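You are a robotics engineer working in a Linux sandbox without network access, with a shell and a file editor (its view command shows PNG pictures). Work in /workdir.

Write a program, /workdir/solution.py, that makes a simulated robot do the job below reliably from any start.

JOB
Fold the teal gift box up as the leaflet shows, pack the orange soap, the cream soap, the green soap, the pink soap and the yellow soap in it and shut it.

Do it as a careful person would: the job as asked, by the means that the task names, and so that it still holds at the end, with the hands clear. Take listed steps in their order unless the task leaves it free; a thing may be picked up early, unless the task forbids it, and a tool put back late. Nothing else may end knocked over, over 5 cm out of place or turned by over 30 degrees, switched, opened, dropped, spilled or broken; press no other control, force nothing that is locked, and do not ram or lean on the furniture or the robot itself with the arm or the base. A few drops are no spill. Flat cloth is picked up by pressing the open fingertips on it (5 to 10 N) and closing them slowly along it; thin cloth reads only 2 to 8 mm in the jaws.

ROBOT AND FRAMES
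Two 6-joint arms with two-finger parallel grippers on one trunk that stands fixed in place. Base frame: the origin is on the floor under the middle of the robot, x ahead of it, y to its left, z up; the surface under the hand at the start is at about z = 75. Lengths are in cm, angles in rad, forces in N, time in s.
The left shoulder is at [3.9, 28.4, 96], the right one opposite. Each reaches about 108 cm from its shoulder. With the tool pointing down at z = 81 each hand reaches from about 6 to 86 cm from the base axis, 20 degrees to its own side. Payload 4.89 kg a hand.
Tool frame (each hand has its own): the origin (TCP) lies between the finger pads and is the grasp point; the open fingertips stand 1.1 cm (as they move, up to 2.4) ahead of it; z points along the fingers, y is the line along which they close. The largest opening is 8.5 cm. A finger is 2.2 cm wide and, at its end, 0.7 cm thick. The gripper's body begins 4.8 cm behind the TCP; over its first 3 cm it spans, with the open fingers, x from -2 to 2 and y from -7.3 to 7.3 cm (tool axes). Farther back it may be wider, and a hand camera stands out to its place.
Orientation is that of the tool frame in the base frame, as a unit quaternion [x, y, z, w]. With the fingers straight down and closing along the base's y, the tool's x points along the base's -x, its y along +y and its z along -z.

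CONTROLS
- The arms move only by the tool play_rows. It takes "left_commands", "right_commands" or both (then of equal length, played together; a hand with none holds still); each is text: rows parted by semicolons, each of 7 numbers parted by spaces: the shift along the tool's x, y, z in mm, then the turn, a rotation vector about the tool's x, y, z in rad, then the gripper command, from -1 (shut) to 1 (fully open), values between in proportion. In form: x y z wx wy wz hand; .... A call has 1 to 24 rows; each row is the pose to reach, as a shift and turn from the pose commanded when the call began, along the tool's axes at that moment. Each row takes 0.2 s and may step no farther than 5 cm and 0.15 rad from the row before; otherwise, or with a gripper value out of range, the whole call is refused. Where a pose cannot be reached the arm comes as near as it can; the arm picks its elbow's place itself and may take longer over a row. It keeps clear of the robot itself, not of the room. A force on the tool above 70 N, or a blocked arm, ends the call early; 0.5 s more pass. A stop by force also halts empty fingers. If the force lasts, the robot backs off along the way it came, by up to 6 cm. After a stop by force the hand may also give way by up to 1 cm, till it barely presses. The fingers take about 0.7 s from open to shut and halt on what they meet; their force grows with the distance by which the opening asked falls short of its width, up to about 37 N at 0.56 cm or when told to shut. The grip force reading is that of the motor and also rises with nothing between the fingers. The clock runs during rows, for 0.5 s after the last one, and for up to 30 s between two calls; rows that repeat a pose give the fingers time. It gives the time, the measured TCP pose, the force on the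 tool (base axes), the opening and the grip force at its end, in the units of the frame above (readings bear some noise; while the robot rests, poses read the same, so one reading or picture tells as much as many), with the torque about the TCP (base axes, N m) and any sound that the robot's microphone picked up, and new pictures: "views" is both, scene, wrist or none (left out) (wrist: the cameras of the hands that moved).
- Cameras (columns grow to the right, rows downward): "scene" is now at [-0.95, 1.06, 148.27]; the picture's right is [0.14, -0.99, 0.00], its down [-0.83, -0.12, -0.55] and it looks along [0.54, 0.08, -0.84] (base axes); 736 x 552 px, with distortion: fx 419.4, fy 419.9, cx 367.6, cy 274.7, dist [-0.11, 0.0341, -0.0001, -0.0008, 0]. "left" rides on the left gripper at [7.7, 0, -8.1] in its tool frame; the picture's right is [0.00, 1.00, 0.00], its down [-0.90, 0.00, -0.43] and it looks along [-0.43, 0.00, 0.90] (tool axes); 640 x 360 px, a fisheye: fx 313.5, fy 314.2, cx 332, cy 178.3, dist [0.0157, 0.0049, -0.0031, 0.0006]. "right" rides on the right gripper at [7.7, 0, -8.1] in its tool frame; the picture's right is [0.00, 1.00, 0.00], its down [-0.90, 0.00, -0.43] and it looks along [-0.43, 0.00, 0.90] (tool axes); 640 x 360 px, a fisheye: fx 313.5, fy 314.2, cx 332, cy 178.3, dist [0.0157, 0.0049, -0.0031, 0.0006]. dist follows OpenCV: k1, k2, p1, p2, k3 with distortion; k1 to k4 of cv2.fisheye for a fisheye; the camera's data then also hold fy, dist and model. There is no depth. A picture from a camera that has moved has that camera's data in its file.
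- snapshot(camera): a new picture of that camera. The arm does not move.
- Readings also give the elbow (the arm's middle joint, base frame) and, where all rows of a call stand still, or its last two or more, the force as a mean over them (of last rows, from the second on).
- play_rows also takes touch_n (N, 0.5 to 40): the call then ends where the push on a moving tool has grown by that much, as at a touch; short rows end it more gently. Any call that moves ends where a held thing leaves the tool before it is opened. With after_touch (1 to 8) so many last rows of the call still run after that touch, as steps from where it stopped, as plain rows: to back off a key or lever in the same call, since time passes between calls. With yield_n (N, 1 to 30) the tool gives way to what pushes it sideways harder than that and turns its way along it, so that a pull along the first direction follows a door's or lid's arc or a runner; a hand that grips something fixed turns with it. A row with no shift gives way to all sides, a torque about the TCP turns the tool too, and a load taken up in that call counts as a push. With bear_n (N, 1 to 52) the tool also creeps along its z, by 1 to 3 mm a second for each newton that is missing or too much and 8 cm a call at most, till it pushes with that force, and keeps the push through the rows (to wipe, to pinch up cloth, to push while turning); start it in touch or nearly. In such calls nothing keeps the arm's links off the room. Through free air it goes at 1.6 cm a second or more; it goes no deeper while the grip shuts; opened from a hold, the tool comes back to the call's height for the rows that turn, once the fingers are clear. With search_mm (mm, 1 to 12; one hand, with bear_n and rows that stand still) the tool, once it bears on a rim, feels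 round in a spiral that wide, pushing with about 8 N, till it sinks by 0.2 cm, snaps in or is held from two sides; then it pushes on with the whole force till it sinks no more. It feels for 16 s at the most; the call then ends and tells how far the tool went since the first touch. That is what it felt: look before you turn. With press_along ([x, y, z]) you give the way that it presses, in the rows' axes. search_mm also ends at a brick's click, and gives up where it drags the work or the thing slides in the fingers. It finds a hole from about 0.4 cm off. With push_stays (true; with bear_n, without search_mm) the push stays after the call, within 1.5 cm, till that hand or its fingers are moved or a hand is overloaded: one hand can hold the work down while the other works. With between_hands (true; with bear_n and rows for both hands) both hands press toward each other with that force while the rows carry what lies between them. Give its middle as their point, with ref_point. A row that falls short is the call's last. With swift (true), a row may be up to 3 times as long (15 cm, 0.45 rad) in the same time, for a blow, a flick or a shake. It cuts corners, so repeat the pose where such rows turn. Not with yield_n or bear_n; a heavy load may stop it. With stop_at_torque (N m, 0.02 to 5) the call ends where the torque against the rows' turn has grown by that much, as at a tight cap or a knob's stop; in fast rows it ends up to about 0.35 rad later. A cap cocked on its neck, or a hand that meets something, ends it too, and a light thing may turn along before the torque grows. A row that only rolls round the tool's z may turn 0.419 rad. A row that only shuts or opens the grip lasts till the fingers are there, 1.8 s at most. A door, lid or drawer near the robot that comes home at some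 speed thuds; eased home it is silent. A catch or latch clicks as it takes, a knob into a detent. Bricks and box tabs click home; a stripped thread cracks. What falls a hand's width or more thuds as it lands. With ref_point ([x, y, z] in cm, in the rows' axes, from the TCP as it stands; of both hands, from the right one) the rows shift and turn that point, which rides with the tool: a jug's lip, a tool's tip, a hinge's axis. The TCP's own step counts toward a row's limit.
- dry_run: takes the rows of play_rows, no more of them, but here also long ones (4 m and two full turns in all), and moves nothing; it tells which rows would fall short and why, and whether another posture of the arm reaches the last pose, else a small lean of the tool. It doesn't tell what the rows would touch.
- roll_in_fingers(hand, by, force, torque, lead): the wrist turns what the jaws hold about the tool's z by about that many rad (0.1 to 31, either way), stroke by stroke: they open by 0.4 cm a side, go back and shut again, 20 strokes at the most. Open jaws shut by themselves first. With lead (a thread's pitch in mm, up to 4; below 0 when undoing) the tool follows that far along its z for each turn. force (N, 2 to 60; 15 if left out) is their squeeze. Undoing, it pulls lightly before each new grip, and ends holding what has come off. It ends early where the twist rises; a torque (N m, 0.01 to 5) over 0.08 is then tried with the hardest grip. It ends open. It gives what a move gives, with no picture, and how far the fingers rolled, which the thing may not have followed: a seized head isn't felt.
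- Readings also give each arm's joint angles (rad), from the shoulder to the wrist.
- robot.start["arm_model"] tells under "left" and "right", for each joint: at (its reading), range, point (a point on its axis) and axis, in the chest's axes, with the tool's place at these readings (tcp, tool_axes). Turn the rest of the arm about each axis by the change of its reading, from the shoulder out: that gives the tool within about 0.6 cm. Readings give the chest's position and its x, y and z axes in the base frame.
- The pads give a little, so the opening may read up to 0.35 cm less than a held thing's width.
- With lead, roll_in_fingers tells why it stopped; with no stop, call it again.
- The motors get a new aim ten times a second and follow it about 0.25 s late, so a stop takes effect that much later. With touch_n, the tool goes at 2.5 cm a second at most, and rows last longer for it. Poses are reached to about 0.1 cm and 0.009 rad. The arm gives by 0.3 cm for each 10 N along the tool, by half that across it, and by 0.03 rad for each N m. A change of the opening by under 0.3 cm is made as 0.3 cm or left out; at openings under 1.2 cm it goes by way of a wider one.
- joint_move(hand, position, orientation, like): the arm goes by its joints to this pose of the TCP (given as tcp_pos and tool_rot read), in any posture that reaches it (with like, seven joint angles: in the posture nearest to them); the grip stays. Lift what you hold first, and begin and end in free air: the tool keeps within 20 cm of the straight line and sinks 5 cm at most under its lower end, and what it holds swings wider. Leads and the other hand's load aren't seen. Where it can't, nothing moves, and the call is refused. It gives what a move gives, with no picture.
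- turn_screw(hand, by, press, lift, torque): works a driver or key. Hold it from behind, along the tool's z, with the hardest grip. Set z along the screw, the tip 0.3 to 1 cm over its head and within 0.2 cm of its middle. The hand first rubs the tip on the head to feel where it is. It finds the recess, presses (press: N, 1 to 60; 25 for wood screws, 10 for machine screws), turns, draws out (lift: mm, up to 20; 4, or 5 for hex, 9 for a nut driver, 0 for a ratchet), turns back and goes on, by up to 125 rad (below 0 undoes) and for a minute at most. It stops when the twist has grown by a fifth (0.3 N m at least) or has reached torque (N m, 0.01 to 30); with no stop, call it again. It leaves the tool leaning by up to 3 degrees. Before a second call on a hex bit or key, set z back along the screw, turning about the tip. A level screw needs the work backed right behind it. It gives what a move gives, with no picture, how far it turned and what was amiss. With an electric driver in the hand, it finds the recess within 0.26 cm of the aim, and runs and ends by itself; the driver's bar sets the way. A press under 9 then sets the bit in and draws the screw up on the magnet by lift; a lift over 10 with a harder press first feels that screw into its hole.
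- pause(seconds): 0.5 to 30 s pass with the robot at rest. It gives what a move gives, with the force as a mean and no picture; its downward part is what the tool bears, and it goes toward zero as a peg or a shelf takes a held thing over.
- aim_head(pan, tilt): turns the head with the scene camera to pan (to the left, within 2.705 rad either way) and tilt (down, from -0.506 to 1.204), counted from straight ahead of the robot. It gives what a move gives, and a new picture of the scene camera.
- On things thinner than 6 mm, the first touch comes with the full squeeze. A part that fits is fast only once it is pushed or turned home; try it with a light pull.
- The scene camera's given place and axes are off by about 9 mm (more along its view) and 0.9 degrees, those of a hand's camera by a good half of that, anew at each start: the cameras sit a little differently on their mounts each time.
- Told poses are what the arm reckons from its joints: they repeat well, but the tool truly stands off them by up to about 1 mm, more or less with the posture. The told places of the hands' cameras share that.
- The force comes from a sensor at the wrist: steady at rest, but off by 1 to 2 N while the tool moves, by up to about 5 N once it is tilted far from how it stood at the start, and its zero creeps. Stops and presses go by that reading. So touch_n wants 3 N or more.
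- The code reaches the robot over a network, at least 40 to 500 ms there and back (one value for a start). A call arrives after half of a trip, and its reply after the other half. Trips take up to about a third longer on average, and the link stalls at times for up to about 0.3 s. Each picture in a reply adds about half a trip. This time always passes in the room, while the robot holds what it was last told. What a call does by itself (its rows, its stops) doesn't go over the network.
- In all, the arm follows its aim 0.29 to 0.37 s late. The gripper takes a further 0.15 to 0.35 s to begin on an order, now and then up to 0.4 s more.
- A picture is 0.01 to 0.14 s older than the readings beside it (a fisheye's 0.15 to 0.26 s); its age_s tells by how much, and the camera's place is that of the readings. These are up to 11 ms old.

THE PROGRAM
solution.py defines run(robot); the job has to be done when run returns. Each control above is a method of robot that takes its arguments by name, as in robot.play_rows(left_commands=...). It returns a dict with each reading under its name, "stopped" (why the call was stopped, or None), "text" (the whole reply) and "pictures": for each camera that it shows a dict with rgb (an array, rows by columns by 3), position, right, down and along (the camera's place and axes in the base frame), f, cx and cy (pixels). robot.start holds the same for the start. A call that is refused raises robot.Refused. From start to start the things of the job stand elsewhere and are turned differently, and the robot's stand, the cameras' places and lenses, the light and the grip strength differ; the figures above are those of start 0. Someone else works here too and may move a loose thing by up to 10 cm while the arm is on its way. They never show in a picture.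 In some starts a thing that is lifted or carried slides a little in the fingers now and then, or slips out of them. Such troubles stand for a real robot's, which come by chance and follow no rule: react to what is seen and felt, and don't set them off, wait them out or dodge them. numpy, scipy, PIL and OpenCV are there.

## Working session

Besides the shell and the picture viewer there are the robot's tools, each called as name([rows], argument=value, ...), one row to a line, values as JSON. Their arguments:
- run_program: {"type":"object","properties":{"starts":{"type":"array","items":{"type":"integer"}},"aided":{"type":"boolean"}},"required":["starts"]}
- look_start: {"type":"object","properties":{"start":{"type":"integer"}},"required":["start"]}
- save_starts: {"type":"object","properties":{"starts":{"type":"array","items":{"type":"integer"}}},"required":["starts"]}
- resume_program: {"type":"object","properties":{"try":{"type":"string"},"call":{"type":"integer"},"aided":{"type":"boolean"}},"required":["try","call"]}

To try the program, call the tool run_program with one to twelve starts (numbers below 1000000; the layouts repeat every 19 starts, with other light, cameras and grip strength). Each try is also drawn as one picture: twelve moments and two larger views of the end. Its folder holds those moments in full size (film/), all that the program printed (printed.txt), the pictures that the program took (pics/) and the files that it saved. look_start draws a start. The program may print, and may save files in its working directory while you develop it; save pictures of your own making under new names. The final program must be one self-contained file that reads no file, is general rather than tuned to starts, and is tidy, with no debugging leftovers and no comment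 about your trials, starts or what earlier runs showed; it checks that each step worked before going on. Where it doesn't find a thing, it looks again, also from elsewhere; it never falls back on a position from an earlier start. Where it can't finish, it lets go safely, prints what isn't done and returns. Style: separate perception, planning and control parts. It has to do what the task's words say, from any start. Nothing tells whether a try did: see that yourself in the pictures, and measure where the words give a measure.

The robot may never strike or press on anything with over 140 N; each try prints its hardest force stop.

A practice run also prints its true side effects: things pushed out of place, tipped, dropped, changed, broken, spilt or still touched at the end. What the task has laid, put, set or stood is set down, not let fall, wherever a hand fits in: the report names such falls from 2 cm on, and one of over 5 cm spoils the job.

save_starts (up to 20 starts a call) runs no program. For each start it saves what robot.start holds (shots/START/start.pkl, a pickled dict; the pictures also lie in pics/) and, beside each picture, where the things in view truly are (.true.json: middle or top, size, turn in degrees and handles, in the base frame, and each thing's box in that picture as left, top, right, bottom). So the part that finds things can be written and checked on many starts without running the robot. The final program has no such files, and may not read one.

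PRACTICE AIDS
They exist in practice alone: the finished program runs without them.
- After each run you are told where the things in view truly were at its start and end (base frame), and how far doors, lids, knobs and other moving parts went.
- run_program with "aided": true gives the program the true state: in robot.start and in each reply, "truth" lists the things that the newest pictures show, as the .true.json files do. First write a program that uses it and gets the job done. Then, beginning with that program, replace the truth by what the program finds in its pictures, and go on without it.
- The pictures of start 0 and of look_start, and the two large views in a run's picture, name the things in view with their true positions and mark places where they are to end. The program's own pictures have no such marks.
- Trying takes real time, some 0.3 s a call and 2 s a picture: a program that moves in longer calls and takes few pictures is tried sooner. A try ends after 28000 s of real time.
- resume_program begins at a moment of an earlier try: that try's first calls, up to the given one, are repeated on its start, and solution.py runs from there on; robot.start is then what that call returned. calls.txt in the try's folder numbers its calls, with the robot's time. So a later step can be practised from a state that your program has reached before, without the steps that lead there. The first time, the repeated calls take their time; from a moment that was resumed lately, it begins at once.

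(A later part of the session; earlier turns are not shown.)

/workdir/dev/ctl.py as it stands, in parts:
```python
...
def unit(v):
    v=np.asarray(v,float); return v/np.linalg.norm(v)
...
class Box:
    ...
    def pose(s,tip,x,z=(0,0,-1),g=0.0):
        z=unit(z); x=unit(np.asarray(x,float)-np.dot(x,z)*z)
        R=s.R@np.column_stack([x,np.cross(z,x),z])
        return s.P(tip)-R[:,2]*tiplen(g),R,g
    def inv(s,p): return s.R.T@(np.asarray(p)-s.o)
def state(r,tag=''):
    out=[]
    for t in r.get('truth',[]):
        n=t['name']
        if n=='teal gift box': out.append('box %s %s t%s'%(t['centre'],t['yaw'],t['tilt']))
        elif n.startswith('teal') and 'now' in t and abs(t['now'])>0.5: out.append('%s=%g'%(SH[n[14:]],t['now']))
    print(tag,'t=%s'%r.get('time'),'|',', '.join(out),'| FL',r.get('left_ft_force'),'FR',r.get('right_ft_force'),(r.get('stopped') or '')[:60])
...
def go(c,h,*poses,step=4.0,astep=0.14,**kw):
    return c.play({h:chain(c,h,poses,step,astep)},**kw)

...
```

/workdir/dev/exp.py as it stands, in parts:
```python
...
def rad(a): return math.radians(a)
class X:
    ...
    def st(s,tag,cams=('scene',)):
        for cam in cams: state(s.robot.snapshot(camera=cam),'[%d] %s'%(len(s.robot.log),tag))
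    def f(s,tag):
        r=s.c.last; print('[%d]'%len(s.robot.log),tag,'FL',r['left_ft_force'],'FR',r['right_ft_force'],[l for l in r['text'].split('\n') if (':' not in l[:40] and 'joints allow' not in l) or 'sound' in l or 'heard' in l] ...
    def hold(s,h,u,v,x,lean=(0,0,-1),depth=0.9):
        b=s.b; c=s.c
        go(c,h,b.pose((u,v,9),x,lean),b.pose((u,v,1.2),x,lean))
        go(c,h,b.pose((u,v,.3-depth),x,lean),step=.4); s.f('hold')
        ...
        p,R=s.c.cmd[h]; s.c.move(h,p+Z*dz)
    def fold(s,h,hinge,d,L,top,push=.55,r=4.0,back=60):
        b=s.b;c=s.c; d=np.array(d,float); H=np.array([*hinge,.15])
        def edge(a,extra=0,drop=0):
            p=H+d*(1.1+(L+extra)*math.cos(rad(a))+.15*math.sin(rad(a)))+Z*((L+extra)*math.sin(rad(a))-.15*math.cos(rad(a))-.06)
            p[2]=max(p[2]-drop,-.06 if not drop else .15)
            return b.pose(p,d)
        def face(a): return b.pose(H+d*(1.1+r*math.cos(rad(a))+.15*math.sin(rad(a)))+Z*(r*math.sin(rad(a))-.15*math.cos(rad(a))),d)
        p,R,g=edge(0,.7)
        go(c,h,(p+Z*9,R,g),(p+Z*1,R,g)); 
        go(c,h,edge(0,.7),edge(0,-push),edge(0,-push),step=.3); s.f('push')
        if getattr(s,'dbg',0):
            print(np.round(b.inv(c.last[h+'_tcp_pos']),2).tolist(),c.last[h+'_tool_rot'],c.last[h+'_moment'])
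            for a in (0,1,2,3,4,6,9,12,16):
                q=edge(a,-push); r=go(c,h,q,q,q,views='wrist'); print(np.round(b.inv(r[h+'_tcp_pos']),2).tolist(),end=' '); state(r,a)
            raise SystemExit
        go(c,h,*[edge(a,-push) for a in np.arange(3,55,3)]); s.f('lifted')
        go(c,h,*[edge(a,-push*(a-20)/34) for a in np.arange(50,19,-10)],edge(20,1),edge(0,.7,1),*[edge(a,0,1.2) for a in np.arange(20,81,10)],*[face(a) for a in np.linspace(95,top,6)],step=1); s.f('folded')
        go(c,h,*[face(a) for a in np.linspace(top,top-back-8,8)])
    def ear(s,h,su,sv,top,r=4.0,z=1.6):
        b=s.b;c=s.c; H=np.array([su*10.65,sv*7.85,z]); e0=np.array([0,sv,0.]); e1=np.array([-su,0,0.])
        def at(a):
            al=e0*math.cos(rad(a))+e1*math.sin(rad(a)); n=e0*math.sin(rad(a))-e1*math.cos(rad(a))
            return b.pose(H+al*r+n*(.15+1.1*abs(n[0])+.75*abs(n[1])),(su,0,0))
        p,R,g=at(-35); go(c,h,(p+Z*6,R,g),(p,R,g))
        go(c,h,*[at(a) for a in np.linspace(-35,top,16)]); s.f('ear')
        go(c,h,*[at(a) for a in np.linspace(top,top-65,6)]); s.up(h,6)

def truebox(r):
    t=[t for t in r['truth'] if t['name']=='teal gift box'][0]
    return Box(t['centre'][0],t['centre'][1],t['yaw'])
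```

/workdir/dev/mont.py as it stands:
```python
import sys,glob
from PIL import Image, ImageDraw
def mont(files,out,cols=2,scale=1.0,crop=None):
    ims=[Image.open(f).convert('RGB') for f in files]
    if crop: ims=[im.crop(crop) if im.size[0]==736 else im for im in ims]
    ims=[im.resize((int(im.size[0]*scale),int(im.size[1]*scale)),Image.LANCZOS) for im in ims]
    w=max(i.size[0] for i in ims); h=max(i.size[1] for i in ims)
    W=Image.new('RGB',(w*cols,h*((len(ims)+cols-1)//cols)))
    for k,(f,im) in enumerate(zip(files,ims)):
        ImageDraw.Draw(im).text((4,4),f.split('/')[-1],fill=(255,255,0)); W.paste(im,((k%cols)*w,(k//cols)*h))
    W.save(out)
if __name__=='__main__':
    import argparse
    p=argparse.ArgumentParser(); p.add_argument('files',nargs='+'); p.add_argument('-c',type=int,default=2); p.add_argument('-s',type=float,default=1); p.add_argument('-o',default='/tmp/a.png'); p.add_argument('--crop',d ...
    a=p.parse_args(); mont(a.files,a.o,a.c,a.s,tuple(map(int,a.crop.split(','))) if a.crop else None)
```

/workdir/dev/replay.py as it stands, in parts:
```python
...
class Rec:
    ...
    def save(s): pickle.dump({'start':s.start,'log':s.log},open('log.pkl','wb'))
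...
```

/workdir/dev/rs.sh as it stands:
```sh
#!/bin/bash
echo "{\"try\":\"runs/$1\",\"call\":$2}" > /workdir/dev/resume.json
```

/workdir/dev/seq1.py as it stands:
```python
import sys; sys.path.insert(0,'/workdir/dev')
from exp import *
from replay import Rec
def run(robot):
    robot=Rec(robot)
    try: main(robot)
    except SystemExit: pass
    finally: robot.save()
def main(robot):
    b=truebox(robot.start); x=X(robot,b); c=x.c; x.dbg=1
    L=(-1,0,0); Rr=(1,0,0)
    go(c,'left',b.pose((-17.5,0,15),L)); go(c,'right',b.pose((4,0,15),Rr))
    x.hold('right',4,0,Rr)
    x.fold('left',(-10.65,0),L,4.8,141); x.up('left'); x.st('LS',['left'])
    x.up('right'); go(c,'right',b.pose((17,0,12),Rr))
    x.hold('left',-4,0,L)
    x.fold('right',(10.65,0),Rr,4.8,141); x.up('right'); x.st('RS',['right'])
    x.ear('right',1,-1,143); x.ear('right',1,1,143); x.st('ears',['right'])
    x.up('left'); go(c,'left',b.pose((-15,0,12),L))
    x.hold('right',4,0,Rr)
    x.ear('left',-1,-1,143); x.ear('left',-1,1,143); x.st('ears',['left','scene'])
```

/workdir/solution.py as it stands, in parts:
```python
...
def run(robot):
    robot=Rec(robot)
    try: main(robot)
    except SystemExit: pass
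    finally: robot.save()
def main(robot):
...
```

```bash
cd /workdir; python3 - <<'EOF'
s=open('dev/exp.py').read()
a=s.index("    def fold("); e=s.index("    def ear(")
s=s[:a]+'''    def lift(s,h,hinge,d,L,force=23,to=51):
        b=s.b;c=s.c; d=np.array(d,float); H=np.array([*hinge,.15])
        def edge(a,extra=0,dz=0):
            return b.pose(H+d*(1.1+(L+extra)*math.cos(rad(a))+.15*math.sin(rad(a)))+Z*((L+extra)*math.sin(rad(a))-.15*math.cos(rad(a))+dz),d)
        p,R,g=edge(0,.7)
        go(c,h,(p+Z*9,R,g),(p+Z*1,R,g)); 
        push=force/33
        go(c,h,edge(0,.7,-.08),edge(0,0,-.08),edge(0,-push,0),edge(0,-push,0),step=.3); s.f('push')
        for k in range(3):
            F=np.dot(c.last[h+'_ft_force'],b.R@d)
            if F>force-2: break
            push+=(force-F)/22; go(c,h,edge(0,-push,0),edge(0,-push,0)); s.f('more')
        step=math.degrees(.22/L)
        go(c,h,*[edge(a,-push,min(.25,a/30)) for a in np.arange(step,to,step)]); s.f('lifted')
        go(c,h,*[edge(a,-push*(a-to*.4)/(to*.6),.25) for a in np.linspace(to,to*.4,5)],edge(to*.4,1))
        return edge
    def fold(s,h,hinge,d,L,top,r=4.0,back=60,force=23):
        b=s.b;c=s.c; edge=s.lift(h,hinge,d,L,force); d=np.array(d,float); H=np.array([*hinge,.15])
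        def face(a): return b.pose(H+d*(1.1+r*math.cos(rad(a))+.15*math.sin(rad(a)))+Z*(r*math.sin(rad(a))-.15*math.cos(rad(a))),d)
        go(c,h,edge(0,.7,.3),*[edge(a,0,-1.2) for a in np.arange(20,81,10)],*[face(a) for a in np.linspace(95,top,6)],step=1); s.f('folded')
        go(c,h,*[face(a) for a in np.linspace(top,top-back-8,8)])
'''+s[e:]
s=s.replace("depth=0.9","depth=1.7")
open('dev/exp.py','w').write(s)
EOF
cp dev/seq1.py solution.py; sed -i 's/x.dbg=1//' solution.py
```

```text
(no output)
```

run_program(starts=[4], aided=true)

```text
start 4: the program ran to its end; ended at 107 s after 49 calls; force stops 0; side effects: soap box is still touched; picture: runs/015_start4/film.png
truly, at the start (base frame, cm): teal gift box middle [47.3, 5.0, 75.1], turned -92.0 degrees; orange soap middle [43.2, -36.1, 76.8], turned 4.0 degrees; teal gift box inside top [47.4, 4.9, 75.3], turned -92.0 degrees; cream soap middle [53.1, -32.0, 76.8], turned -3.0 degrees; green soap middle [43.1, -28.1, 76.8], turned -1.0 degrees; pink soap middle [53.0, -24.0, 76.8], turned 6.0 degrees; yellow soap middle [43.0, -20.1, 76.8], turned 2.0 degrees; clothes peg jaw middle [63.3, -57.9, 86.0], turned to -0.0 degrees (shut 0.0, open 18.0); clothes peg middle [59.9, -57.9, 86.0], turned -92.0 degrees; clothes peg jaw middle [58.9, -57.9, 86.0], turned to -0.0 degrees (shut 0.0, open 18.0); clothes peg middle [64.4, -57.9, 86.0], turned -91.0 degrees; clothes peg jaw middle [67.2, -57.8, 86.0], turned to -0.0 degrees (shut 0.0, open 18.0); clothes peg middle [56.1, -57.9, 86.0], turned -89.0 degrees; clothes peg middle [68.2, -57.7, 86.0], turned -89.0 degrees; clothes peg jaw middle [55.0, -57.9, 86.0], turned to -0.0 degrees (shut 0.0, open 18.0); clothes peg middle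 [59.3, -66.5, 86.0], turned -93.0 degrees
truly, at the end (base frame, cm): teal gift box middle [47.4, 5.1, 75.1], turned -92.0 degrees; orange soap middle [43.2, -36.1, 76.8], turned 4.0 degrees; teal gift box inside top [47.6, 5.0, 75.3], turned -92.0 degrees; cream soap middle [53.1, -32.0, 76.8], turned -3.0 degrees; green soap middle [43.1, -28.1, 76.8], turned -1.0 degrees; pink soap middle [53.0, -24.0, 76.8], turned 6.0 degrees; yellow soap middle [43.0, -20.1, 76.8], turned 2.0 degrees; teal gift box left back ear middle [56.4, 13.8, 78.3], turned to 73.1 degrees (shut 90.0, open 0.0); teal gift box right side middle [46.9, -8.0, 75.3], turned to 4.2 degrees (shut 90.0, open 0.0); teal gift box back wall middle [58.0, 4.6, 75.1], turned to 0.0 degrees (shut 90.0, open 0.0); teal gift box front wall middle [36.9, 5.5, 75.2], turned to 0.0 degrees (shut 90.0, open 0.0); teal gift box left side middle [47.9, 16.5, 77.4], turned to 69.3 degrees (shut 90.0, open 0.0); teal gift box right back ear middle [57.4, -8.4, 75.3], turned to 0.0 degrees (shut 90.0, open 0.0); teal gift box wall top middle [34.1, 5.6, 75.2], turned to -0.0 degrees (shut 90.0, open 0.0); teal gift box right front ear middle [36.2, -7.5, 75.3], turned to 0.0 degrees (shut 90.0, open 0.0); teal gift box left front ear middle [39.1, 14.3, 78.4], turned to 71.4 degrees (shut 90.0, open 0.0)
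truly, parts that move: clothes peg jaw turns from 0 (shut) to 18 (open) degrees: -0 at the start, -0 to -0 on the way, -0 at the end; clothes peg jaw turns from 0 (shut) to 18 (open) degrees: -0 at the start, -0 to -0 on the way, -0 at the end; clothes peg jaw turns from 0 (shut) to 18 (open) degrees: -0 at the start, -0 to -0 on the way, -0 at the end; clothes peg jaw turns from 0 (shut) to 18 (open) degrees: -0 at the start, -0 to -0 on the way, -0 at the end; teal gift box left side turns from 90 (shut) to 0 (open) degrees: 0 at the start, 0 to 136.9 on the way, 69.3 at the end; teal gift box right side turns from 90 (shut) to 0 (open) degrees: 0 at the start, 0 to 4.2 on the way, 4.2 at the end; teal gift box back wall turns from 90 (shut) to 0 (open) degrees: -0 at the start, -0 to -0 on the way, 0 at the end; teal gift box front wall turns from 90 (shut) to 0 (open) degrees: -0 at the start, -0 to -0 on the way, 0 at the end
[4] hold FL [0.4, -0.5, 0.5] FR [-9.0, -7.1, 39.6] []
[6] push FL [1.5, 19.6, 0.9] FR [-8.8, -7.4, 39.6] []
[7] more FL [2.4, 23.0, 0.7] FR [-8.9, -7.8, 39.4] []
[8] lifted FL [0.1, 0.1, 0.0] FR [-8.3, -7.5, 39.3] []
[10] folded FL [-1.1, 7.1, 4.1] FR [-7.6, -7.4, 38.9] []
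[13] LS t=None | box [47.3, 4.9, 75.1] -92.0 t0, LS=70.4, LB=-0.9, LF=-0.9 | FL None FR None 
[17] hold FL [-7.4, 4.5, 41.5] FR [0.1, 0.3, -0.2] []
[19] push FL [-6.9, 5.1, 41.2] FR [-1.2, -18.8, 2.1] []
[20] more FL [-6.7, 6.6, 41.3] FR [-0.1, -24.3, 2.9] []
[21] lifted FL [-6.2, 6.1, 41.3] FR [0.1, -0.1, 0.1] []
[23] folded FL [-6.1, 5.2, 41.0] FR [0.0, 0.4, 0.4] []
[26] RS t=None | box [47.4, 5.0, 75.1] -92.0 t0, LS=70.3, LB=-0.9, LF=-0.9, RS=4.2 | FL None FR None 
[28] ear FL [-5.5, 4.9, 41.4] FR [-0.5, 0.2, -0.1] []
[32] ear FL [-4.5, 4.3, 40.3] FR [-0.1, 0.6, 0.1] []
[35] ears t=None | box [47.4, 5.0, 75.1] -93.0 t0, LS=70.3, LB=-0.9, LF=-0.9, RS=4.2 | FL None FR None 
[39] hold FL [0.2, -0.4, -0.1] FR [-9.2, -7.1, 42.4] []
[41] ear FL [-0.8, -0.3, 0.3] FR [-8.3, -6.3, 41.8] []
[45] ear FL [0.9, -0.4, 0.4] FR [-7.6, -5.5, 41.2] []
[48] ears t=None | box [47.4, 5.1, 75.1] -92.0 t0, LB=73.1, RS=4.2, LS=69.3, LF=71.4 | FL None FR None 
[49] ears t=None | box [47.4, 5.1, 75.1] -92.0 t0, LB=73.1, RS=4.2, LS=69.3, LF=71.4 | FL None FR None
```

```bash
cd /workdir; dev/rs.sh 015_start4 20; python3 - <<'EOF'
s=open('dev/exp.py').read()
s=s.replace("""        go(c,h,*[edge(a,-push,min(.25,a/30)) for a in np.arange(step,to,step)]); s.f('lifted')""","""        if h=='right':
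            print(np.round(b.inv(c.last[h+'_tcp_pos']),2).tolist(),push)
            A=np.arange(step,to,step)
            for i in range(0,len(A),2):
                r=go(c,h,*[edge(a,-push,min(.25,a/30)) for a in A[i:i+2]],views='wrist'); print(np.round(b.inv(r[h+'_tcp_pos']),2).tolist(),r[h+'_tool_rot'],end=' '); state(r)
            raise SystemExit
        go(c,h,*[edge(a,-push,min(.25,a/30)) for a in np.arange(step,to,step)]); s.f('lifted')""")
open('dev/exp.py','w').write(s)
s=open('solution.py').read()
if 'SystemExit' not in s: s=s.replace("    finally:","    except SystemExit: pass\n    finally:")
open('solution.py','w').write(s)
EOF
```

```text
(no output)
```

resume_program(try="runs/015_start4", call=20, aided=true)

```text
start 4: the program ran to its end; ended at 57 s after 10 calls; force stops 0; side effects: soap box is still touched; picture: runs/016_start4/film.png
truly, at the start (base frame, cm): teal gift box middle [47.3, 5.0, 75.1], turned -92.0 degrees; orange soap middle [43.2, -36.1, 76.8], turned 4.0 degrees; teal gift box inside top [47.4, 4.9, 75.3], turned -92.0 degrees; cream soap middle [53.1, -32.0, 76.8], turned -3.0 degrees; green soap middle [43.1, -28.1, 76.8], turned -1.0 degrees; pink soap middle [53.0, -24.0, 76.8], turned 6.0 degrees; yellow soap middle [43.0, -20.1, 76.8], turned 2.0 degrees; clothes peg jaw middle [63.3, -57.9, 86.0], turned to -0.0 degrees (shut 0.0, open 18.0); clothes peg middle [59.9, -57.9, 86.0], turned -92.0 degrees; clothes peg jaw middle [58.9, -57.9, 86.0], turned to -0.0 degrees (shut 0.0, open 18.0); clothes peg middle [64.4, -57.9, 86.0], turned -91.0 degrees; clothes peg jaw middle [67.2, -57.8, 86.0], turned to -0.0 degrees (shut 0.0, open 18.0); clothes peg middle [56.1, -57.9, 86.0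], turned -89.0 degrees; clothes peg middle [68.2, -57.7, 86.0], turned -89.0 degrees; clothes peg jaw middle [55.0, -57.9, 86.0], turned to -0.0 degrees (shut 0.0, open 18.0); clothes peg middle [59.3, -66.5, 86.0], turned -93.0 degrees
truly, at the end (base frame, cm): teal gift box middle [47.4, 5.1, 75.1], turned -92.0 degrees; orange soap middle [43.2, -36.1, 76.8], turned 4.0 degrees; teal gift box inside top [47.6, 5.0, 75.3], turned -92.0 degrees; cream soap middle [53.1, -32.0, 76.8], turned -3.0 degrees; green soap middle [43.1, -28.1, 76.8], turned -1.0 degrees; pink soap middle [53.0, -24.0, 76.8], turned 6.0 degrees; yellow soap middle [43.0, -20.1, 76.8], turned 2.0 degrees; teal gift box right side middle [46.8, -8.0, 75.3], turned to 3.2 degrees (shut 90.0, open 0.0); teal gift box left side middle [47.9, 16.5, 77.4], turned to 70.3 degrees (shut 90.0, open 0.0); teal gift box back wall middle [58.0, 4.6, 75.1], turned to 0.0 degrees (shut 90.0, open 0.0); teal gift box front wall middle [36.8, 5.5, 75.2], turned to 0.0 degrees (shut 90.0, open 0.0); teal gift box right back ear middle [57.4, -8.4, 75.3], turned to 0.0 degrees (shut 90.0, open 0.0); teal gift box right front ear middle [36.1, -7.5, 75.3], turned to 0.0 degrees (shut 90.0, open 0.0); teal gift box left back ear middle [58.4, 16.1, 77.4], turned to -0.9 degrees (shut 90.0, open 0.0); teal gift box left front ear middle [37.2, 17.0, 77.4], turned to -0.9 degrees (shut 90.0, open 0.0); teal gift box wall top middle [34.1, 5.6, 75.2], turned to -0.0 degrees (shut 90.0, open 0.0)
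truly, parts that move: clothes peg jaw turns from 0 (shut) to 18 (open) degrees: -0 at the start, -0 to -0 on the way, -0 at the end; clothes peg jaw turns from 0 (shut) to 18 (open) degrees: -0 at the start, -0 to -0 on the way, -0 at the end; clothes peg jaw turns from 0 (shut) to 18 (open) degrees: -0 at the start, -0 to -0 on the way, -0 at the end; clothes peg jaw turns from 0 (shut) to 18 (open) degrees: -0 at the start, -0 to -0 on the way, -0 at the end; teal gift box left side turns from 90 (shut) to 0 (open) degrees: 0 at the start, 0 to 136.9 on the way, 70.3 at the end; teal gift box right side turns from 90 (shut) to 0 (open) degrees: 0 at the start, 0 to 18.7 on the way, 3.2 at the end; teal gift box back wall turns from 90 (shut) to 0 (open) degrees: -0 at the start, -0 to -0 on the way, 0 at the end; teal gift box front wall turns from 90 (shut) to 0 (open) degrees: -0 at the start, -0 to -0 on the way, 0 at the end
[4] hold FL [0.4, -0.5, 0.5] FR [-9.0, -7.1, 39.6] []
[6] push FL [1.5, 19.6, 0.9] FR [-8.8, -7.4, 39.6] []
[7] more FL [2.4, 23.0, 0.7] FR [-8.9, -7.8, 39.4] []
[8] lifted FL [0.1, 0.1, 0.0] FR [-8.3, -7.5, 39.3] []
[10] folded FL [-1.1, 7.1, 4.1] FR [-7.6, -7.4, 38.9] []
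[13] LS t=None | box [47.3, 4.9, 75.1] -92.0 t0, LS=70.4, LB=-0.9, LF=-0.9 | FL None FR None 
[17] hold FL [-7.4, 4.5, 41.5] FR [0.1, 0.3, -0.2] []
[19] push FL [-6.9, 5.1, 41.2] FR [-1.2, -18.8, 2.1] []
==== resumed after call 20
[20] more FL [-6.7, 6.6, 41.3] FR [-0.1, -24.3, 2.9] []
[16.38, -0.1, 2.37] 0.8864957449696061
[16.37, -0.08, 2.78] [-0.694, 0.72, -0.008, -0.008]  t=45.6 | box [47.4, 5.0, 75.1] -92.0 t0, RS=4.8, LS=70.3, LB=-0.9, LF=-0.9 | FL [-6.9, 7.0, 41.5] FR [-1.4, -20.8, -0.8] 
[16.29, -0.09, 3.26] [-0.693, 0.72, -0.008, -0.007]  t=46.9 | box [47.4, 5.0, 75.1] -92.0 t0, RS=10.6, LS=70.3, LB=-0.9, LF=-0.9 | FL [-6.7, 7.4, 41.3] FR [0.7, -20.4, -0.3] 
[16.21, -0.06, 3.6] [-0.693, 0.72, -0.008, -0.007]  t=48.1 | box [47.4, 5.1, 75.1] -92.0 t0, RS=14.7, LS=70.3, LB=-0.9, LF=-0.9 | FL [-6.7, 7.7, 41.4] FR [0.4, -20.9, -0.3] 
[16.08, -0.07, 3.99] [-0.694, 0.72, -0.008, -0.007]  t=49.4 | box [47.4, 5.1, 75.1] -92.0 t0, RS=18.7, LS=70.3, LB=-0.9, LF=-0.9 | FL [-6.1, 7.8, 41.2] FR [0.1, -19.8, 1.3] 
[15.35, -0.05, 4.39] [-0.695, 0.719, -0.001, 0.001]  t=50.6 | box [47.4, 5.1, 75.1] -92.0 t0, RS=3.2, LS=70.3, LB=-0.9, LF=-0.9 | FL [-6.3, 7.1, 41.5] FR [-0.2, 0.4, -0.3] 
[15.17, -0.08, 4.67] [-0.695, 0.719, 0.0, 0.001]  t=51.8 | box [47.4, 5.1, 75.1] -92.0 t0, RS=3.2, LS=70.3, LB=-0.9, LF=-0.9 | FL [-6.2, 6.7, 41.3] FR [-0.5, 0.3, 0.6] 
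[15.04, -0.08, 5.0] [-0.695, 0.719, -0.001, 0.001]  t=53.1 | box [47.4, 5.1, 75.1] -92.0 t0, RS=3.2, LS=70.3, LB=-0.9, LF=-0.9 | FL [-5.9, 6.4, 41.2] FR [-0.3, 0.1, -0.5] 
[14.77, -0.08, 5.29] [-0.695, 0.719, -0.001, 0.001]  t=54.3 | box [47.4, 5.1, 75.1] -92.0 t0, RS=3.2, LS=70.3, LB=-0.9, LF=-0.9 | FL [-6.0, 6.4, 41.1] FR [-0.3, 0.3, -0.2] 
[14.56, -0.07, 5.55] [-0.695, 0.719, 0.0, 0.001]  t=55.5 | box [47.4, 5.1, 75.1] -92.0 t0, RS=3.2, LS=70.3, LB=-0.9, LF=-0.9 | FL [-5.9, 6.5, 41.3] FR [-0.3, -0.1, 0.1] 
[14.46, -0.12, 5.68] [-0.695, 0.719, 0.0, 0.001]  t=56.6 | box [47.4, 5.1, 75.1] -92.0 t0, RS=3.2, LS=70.3, LB=-0.9, LF=-0.9 | FL [-5.8, 6.4, 41.0] FR [-0.2, 0.3, 0.2]
```

```bash
cd /workdir; python3 - <<'EOF'
s=open('dev/exp.py').read()
a=s.index("        if h=='right':\n"); e=s.index("        go(c,h,*[edge(a,-push,min(.25,a/30)) for a in np.arange(step,to,step)])")
open('dev/exp.py','w').write(s[:a]+s[e:])
EOF
cp solution.py dev/seq1.py
cat > solution.py <<'EOF'
import sys; sys.path.insert(0,'/workdir/dev')
from exp import *
from replay import Rec
def run(robot):
    robot=Rec(robot)
    try: main(robot)
    except SystemExit: pass
    finally: robot.save()
def main(robot):
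    b=truebox(robot.start); x=X(robot,b); c=x.c
    L=(-1,0,0); Rr=(1,0,0)
    go(c,'left',b.pose((-17.5,0,15),L)); go(c,'right',b.pose((0,0,15),Rr))
    go(c,'right',b.pose((0,0,2),Rr,g=8.5)); go(c,'right',b.pose((0,0,-1.3),Rr,g=8.5),step=.4); x.f('hold')
    h='left'; d=np.array(L,float); V=np.array([0,1.,0])
    def ex(v,extra,z=.1): return b.pose(d*(15.45+1.1+extra)+V*v+Z*z,d)
    def ep(v,extra,z=.1):
        zz=unit(-Z-d*.06); y=unit(-d+Z*.06)
        return b.pose(d*(15.45+extra)+V*v+Z*z+y*4.25,(0,-1,0),zz,8.5)
    def eb(v,extra,z=.1): return b.pose(d*(15.45+.75+extra)+V*v+Z*z,(0,-1,0))
    for name,e in [('x',ex),('back',eb),('pad',ep)]:
        go(c,h,e(-1,.7,4)); go(c,h,e(-1,.7,1),e(-1,.7),e(-1,-.3),step=.3)
        for v in (-.6,-.3,0,.3,.6,0,-.6):
            r=go(c,h,e(v,-.3),step=.1); F=b.R.T@r['left_ft_force']; print(name,v,np.round(b.inv(r[h+'_tcp_pos']),2).tolist(),np.round(F,1),round(F[1]/F[0],2))
        go(c,h,e(0,.7),e(0,.7,4))
    def et(v,z): return b.pose(d*13+V*v+Z*z,d)
    def eT(v,z): return b.pose(d*19+V*v+Z*z,d)
    for name,e,z in [('top',et,0.1),('table',eT,-.2)]:
        go(c,h,e(-1,2)); go(c,h,e(-1,z),step=.3)
        for v in (-.5,0,.5,-.5):
            r=go(c,h,e(v,z),step=.1); F=b.R.T@r['left_ft_force']; print(name,v,np.round(b.inv(r[h+'_tcp_pos']),2).tolist(),np.round(F,1),round(F[1]/F[2],2))
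        go(c,h,e(0,2))
    x.st('end',['left'])
EOF
```

```text
(no output)
```

run_program(starts=[4], aided=true)

```text
start 4: the program ran to its end; ended at 98 s after 49 calls; force stops 0; side effects: soap box is still touched; picture: runs/017_start4/film.png
truly, at the start (base frame, cm): teal gift box middle [47.3, 5.0, 75.1], turned -92.0 degrees; orange soap middle [43.2, -36.1, 76.8], turned 4.0 degrees; teal gift box inside top [47.4, 4.9, 75.3], turned -92.0 degrees; cream soap middle [53.1, -32.0, 76.8], turned -3.0 degrees; green soap middle [43.1, -28.1, 76.8], turned -1.0 degrees; pink soap middle [53.0, -24.0, 76.8], turned 6.0 degrees; yellow soap middle [43.0, -20.1, 76.8], turned 2.0 degrees; clothes peg jaw middle [63.3, -57.9, 86.0], turned to -0.0 degrees (shut 0.0, open 18.0); clothes peg middle [59.9, -57.9, 86.0], turned -92.0 degrees; clothes peg jaw middle [58.9, -57.9, 86.0], turned to -0.0 degrees (shut 0.0, open 18.0); clothes peg middle [64.4, -57.9, 86.0], turned -91.0 degrees; clothes peg jaw middle [67.2, -57.8, 86.0], turned to -0.0 degrees (shut 0.0, open 18.0); clothes peg middle [56.1, -57.9, 86.0], turned -89.0 degrees; clothes peg middle [68.2, -57.7, 86.0], turned -89.0 degrees; clothes peg jaw middle [55.0, -57.9, 86.0], turned to -0.0 degrees (shut 0.0, open 18.0); clothes peg middle [59.3, -66.5, 86.0], turned -93.0 degrees
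truly, at the end (base frame, cm): teal gift box middle [47.4, 5.0, 75.1], turned -92.0 degrees; teal gift box inside top [47.6, 5.0, 75.3], turned -92.0 degrees; green soap middle [43.1, -28.1, 76.8], turned -1.0 degrees; pink soap middle [53.0, -24.0, 76.8], turned 6.0 degrees; yellow soap middle [43.0, -20.1, 76.8], turned 2.0 degrees; teal gift box left side middle [47.9, 18.1, 75.1], turned to 0.0 degrees (shut 90.0, open 0.0); teal gift box back wall middle [58.0, 4.6, 75.1], turned to 0.0 degrees (shut 90.0, open 0.0); teal gift box front wall middle [36.8, 5.5, 75.1], turned to -0.0 degrees (shut 90.0, open 0.0); teal gift box left front ear middle [37.2, 18.5, 75.2], turned to 0.0 degrees (shut 90.0, open 0.0); teal gift box left back ear middle [58.4, 17.6, 75.2], turned to 0.0 degrees (shut 90.0, open 0.0); teal gift box right side middle [46.9, -8.0, 75.1], turned to 0.0 degrees (shut 90.0, open 0.0); teal gift box wall top middle [34.1, 5.6, 75.2], turned to -0.0 degrees (shut 90.0, open 0.0); teal gift box inner wall middle [31.4, 5.7, 75.1], turned to -0.0 degrees (shut 90.0, open 0.0); teal gift box right back ear middle [57.4, -8.4, 75.1], turned to 0.0 degrees (shut 90.0, open 0.0); teal gift box right front ear middle [36.1, -7.6, 75.2], turned to -0.0 degrees (shut 90.0, open 0.0); teal gift box lid middle [68.0, 4.2, 75.1], turned to -0.0 degrees (shut 90.0, open 0.0)
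truly, parts that move: clothes peg jaw turns from 0 (shut) to 18 (open) degrees: -0 at the start, -0 to -0 on the way, -0 at the end; clothes peg jaw turns from 0 (shut) to 18 (open) degrees: -0 at the start, -0 to -0 on the way, -0 at the end; clothes peg jaw turns from 0 (shut) to 18 (open) degrees: -0 at the start, -0 to -0 on the way, -0 at the end; clothes peg jaw turns from 0 (shut) to 18 (open) degrees: -0 at the start, -0 to -0 on the way, -0 at the end; teal gift box left side turns from 90 (shut) to 0 (open) degrees: 0 at the start, 0 to 0.8 on the way, 0 at the end; teal gift box back wall turns from 90 (shut) to 0 (open) degrees: -0 at the start, -0 to -0 on the way, 0 at the end; teal gift box front wall turns from 90 (shut) to 0 (open) degrees: -0 at the start, -0 to -0 on the way, -0 at the end; teal gift box left front ear turns from 90 (shut) to 0 (open) degrees: -0 at the start, -0 to -0 on the way, 0 at the end
[4] hold FL [0.4, -0.4, 0.5] FR [-6.9, -7.2, 35.3] []
x -0.6 [-16.48, -0.7, 2.55] [-8.6 -2.2  0.3] 0.26
x -0.3 [-16.5, -0.38, 2.51] [-8.4 -1.9  0.9] 0.22
x 0 [-16.47, -0.1, 2.5] [-8.3 -2.2  0.1] 0.26
x 0.3 [-16.48, 0.22, 2.5] [-8.8 -1.8  0.2] 0.2
x 0.6 [-16.48, 0.54, 2.51] [-8.4 -1.8  0.4] 0.21
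x 0 [-16.47, 0.09, 2.56] [-8.6  2.3  0.5] -0.27
x -0.6 [-16.49, -0.5, 2.54] [-7.7  2.5  0.2] -0.33
back -0.6 [-15.89, -0.64, 2.62] [-0.1 -2.5  3.7] 22.25
back -0.3 [-15.86, -0.42, 2.64] [ 0.7 -3.   4.4] -4.23
back 0 [-15.87, -0.11, 2.62] [ 0.2 -2.5  4.1] -13.33
back 0.3 [-15.88, 0.24, 2.66] [-0.  -2.6  4. ] 282.8
back 0.6 [-15.88, 0.52, 2.61] [ 0.  -3.1  5.6] -375.98
back 0 [-15.87, 0.09, 2.67] [0.5 2.  3.7] 3.81
back -0.6 [-15.89, -0.45, 2.64] [-1.   2.1  3.4] -2.13
pad -0.6 [-11.28, -0.75, 1.44] [-12.6  -6.2   1.6] 0.5
pad -0.3 [-11.27, -0.59, 1.44] [-12.7  -9.    1.8] 0.71
pad 0 [-11.27, -0.32, 1.44] [-12.  -9.   2.] 0.75
pad 0.3 [-11.26, -0.02, 1.43] [-11.2  -9.2   1.5] 0.82
pad 0.6 [-11.23, 0.3, 1.43] [-13.5 -10.2   1.2] 0.76
pad 0 [-11.28, 0.05, 1.45] [-11.    0.8  -0.5] -0.07
pad -0.6 [-11.28, -0.38, 1.44] [-11.9   6.5  -0.6] -0.54
top -0.5 [-12.95, -0.62, 2.67] [ 0.3 -3.1  6. ] -0.52
top 0 [-12.94, -0.06, 2.68] [ 0.4 -3.4  6. ] -0.56
top 0.5 [-12.98, 0.44, 2.67] [ 0.6 -2.9  5.3] -0.54
top -0.5 [-12.98, -0.34, 2.67] [-0.2  3.3  5.3] 0.62
table -0.5 [-18.96, -0.63, 2.39] [ 0.5 -3.9  6.8] -0.57
table 0 [-18.97, -0.08, 2.39] [ 0.1 -4.   6.7] -0.6
table 0.5 [-18.97, 0.47, 2.4] [-1.4 -3.1  5.5] -0.55
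table -0.5 [-19.02, -0.35, 2.38] [1.1 3.1 4.7] 0.67
[49] end t=None | box [47.4, 5.0, 75.1] -92.0 t0 | FL None FR None
```

```bash
cd /workdir; head -18 runs/017_start4/printed.txt
```

```text
[4] hold FL [0.4, -0.4, 0.5] FR [-6.9, -7.2, 35.3] []
x -0.6 [-16.48, -0.7, 2.55] [-8.6 -2.2  0.3] 0.26
x -0.3 [-16.5, -0.38, 2.51] [-8.4 -1.9  0.9] 0.22
x 0 [-16.47, -0.1, 2.5] [-8.3 -2.2  0.1] 0.26
x 0.3 [-16.48, 0.22, 2.5] [-8.8 -1.8  0.2] 0.2
x 0.6 [-16.48, 0.54, 2.51] [-8.4 -1.8  0.4] 0.21
x 0 [-16.47, 0.09, 2.56] [-8.6  2.3  0.5] -0.27
x -0.6 [-16.49, -0.5, 2.54] [-7.7  2.5  0.2] -0.33
back -0.6 [-15.89, -0.64, 2.62] [-0.1 -2.5  3.7] 22.25
back -0.3 [-15.86, -0.42, 2.64] [ 0.7 -3.   4.4] -4.23
back 0 [-15.87, -0.11, 2.62] [ 0.2 -2.5  4.1] -13.33
back 0.3 [-15.88, 0.24, 2.66] [-0.  -2.6  4. ] 282.8
back 0.6 [-15.88, 0.52, 2.61] [ 0.  -3.1  5.6] -375.98
back 0 [-15.87, 0.09, 2.67] [0.5 2.  3.7] 3.81
back -0.6 [-15.89, -0.45, 2.64] [-1.   2.1  3.4] -2.13
pad -0.6 [-11.28, -0.75, 1.44] [-12.6  -6.2   1.6] 0.5
pad -0.3 [-11.27, -0.59, 1.44] [-12.7  -9.    1.8] 0.71
pad 0 [-11.27, -0.32, 1.44] [-12.  -9.   2.] 0.75
```

```bash
cd /workdir; ls runs/015_start4/pics/*.png | tail -5; python3 dev/mont.py $(ls runs/015_start4/pics/*.png | tail -2) -s 1.2
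```

```text
runs/015_start4/pics/017_left.png
runs/015_start4/pics/035_right.png
runs/015_start4/pics/047_right.png
runs/015_start4/pics/064_left.png
runs/015_start4/pics/065_scene.png
```

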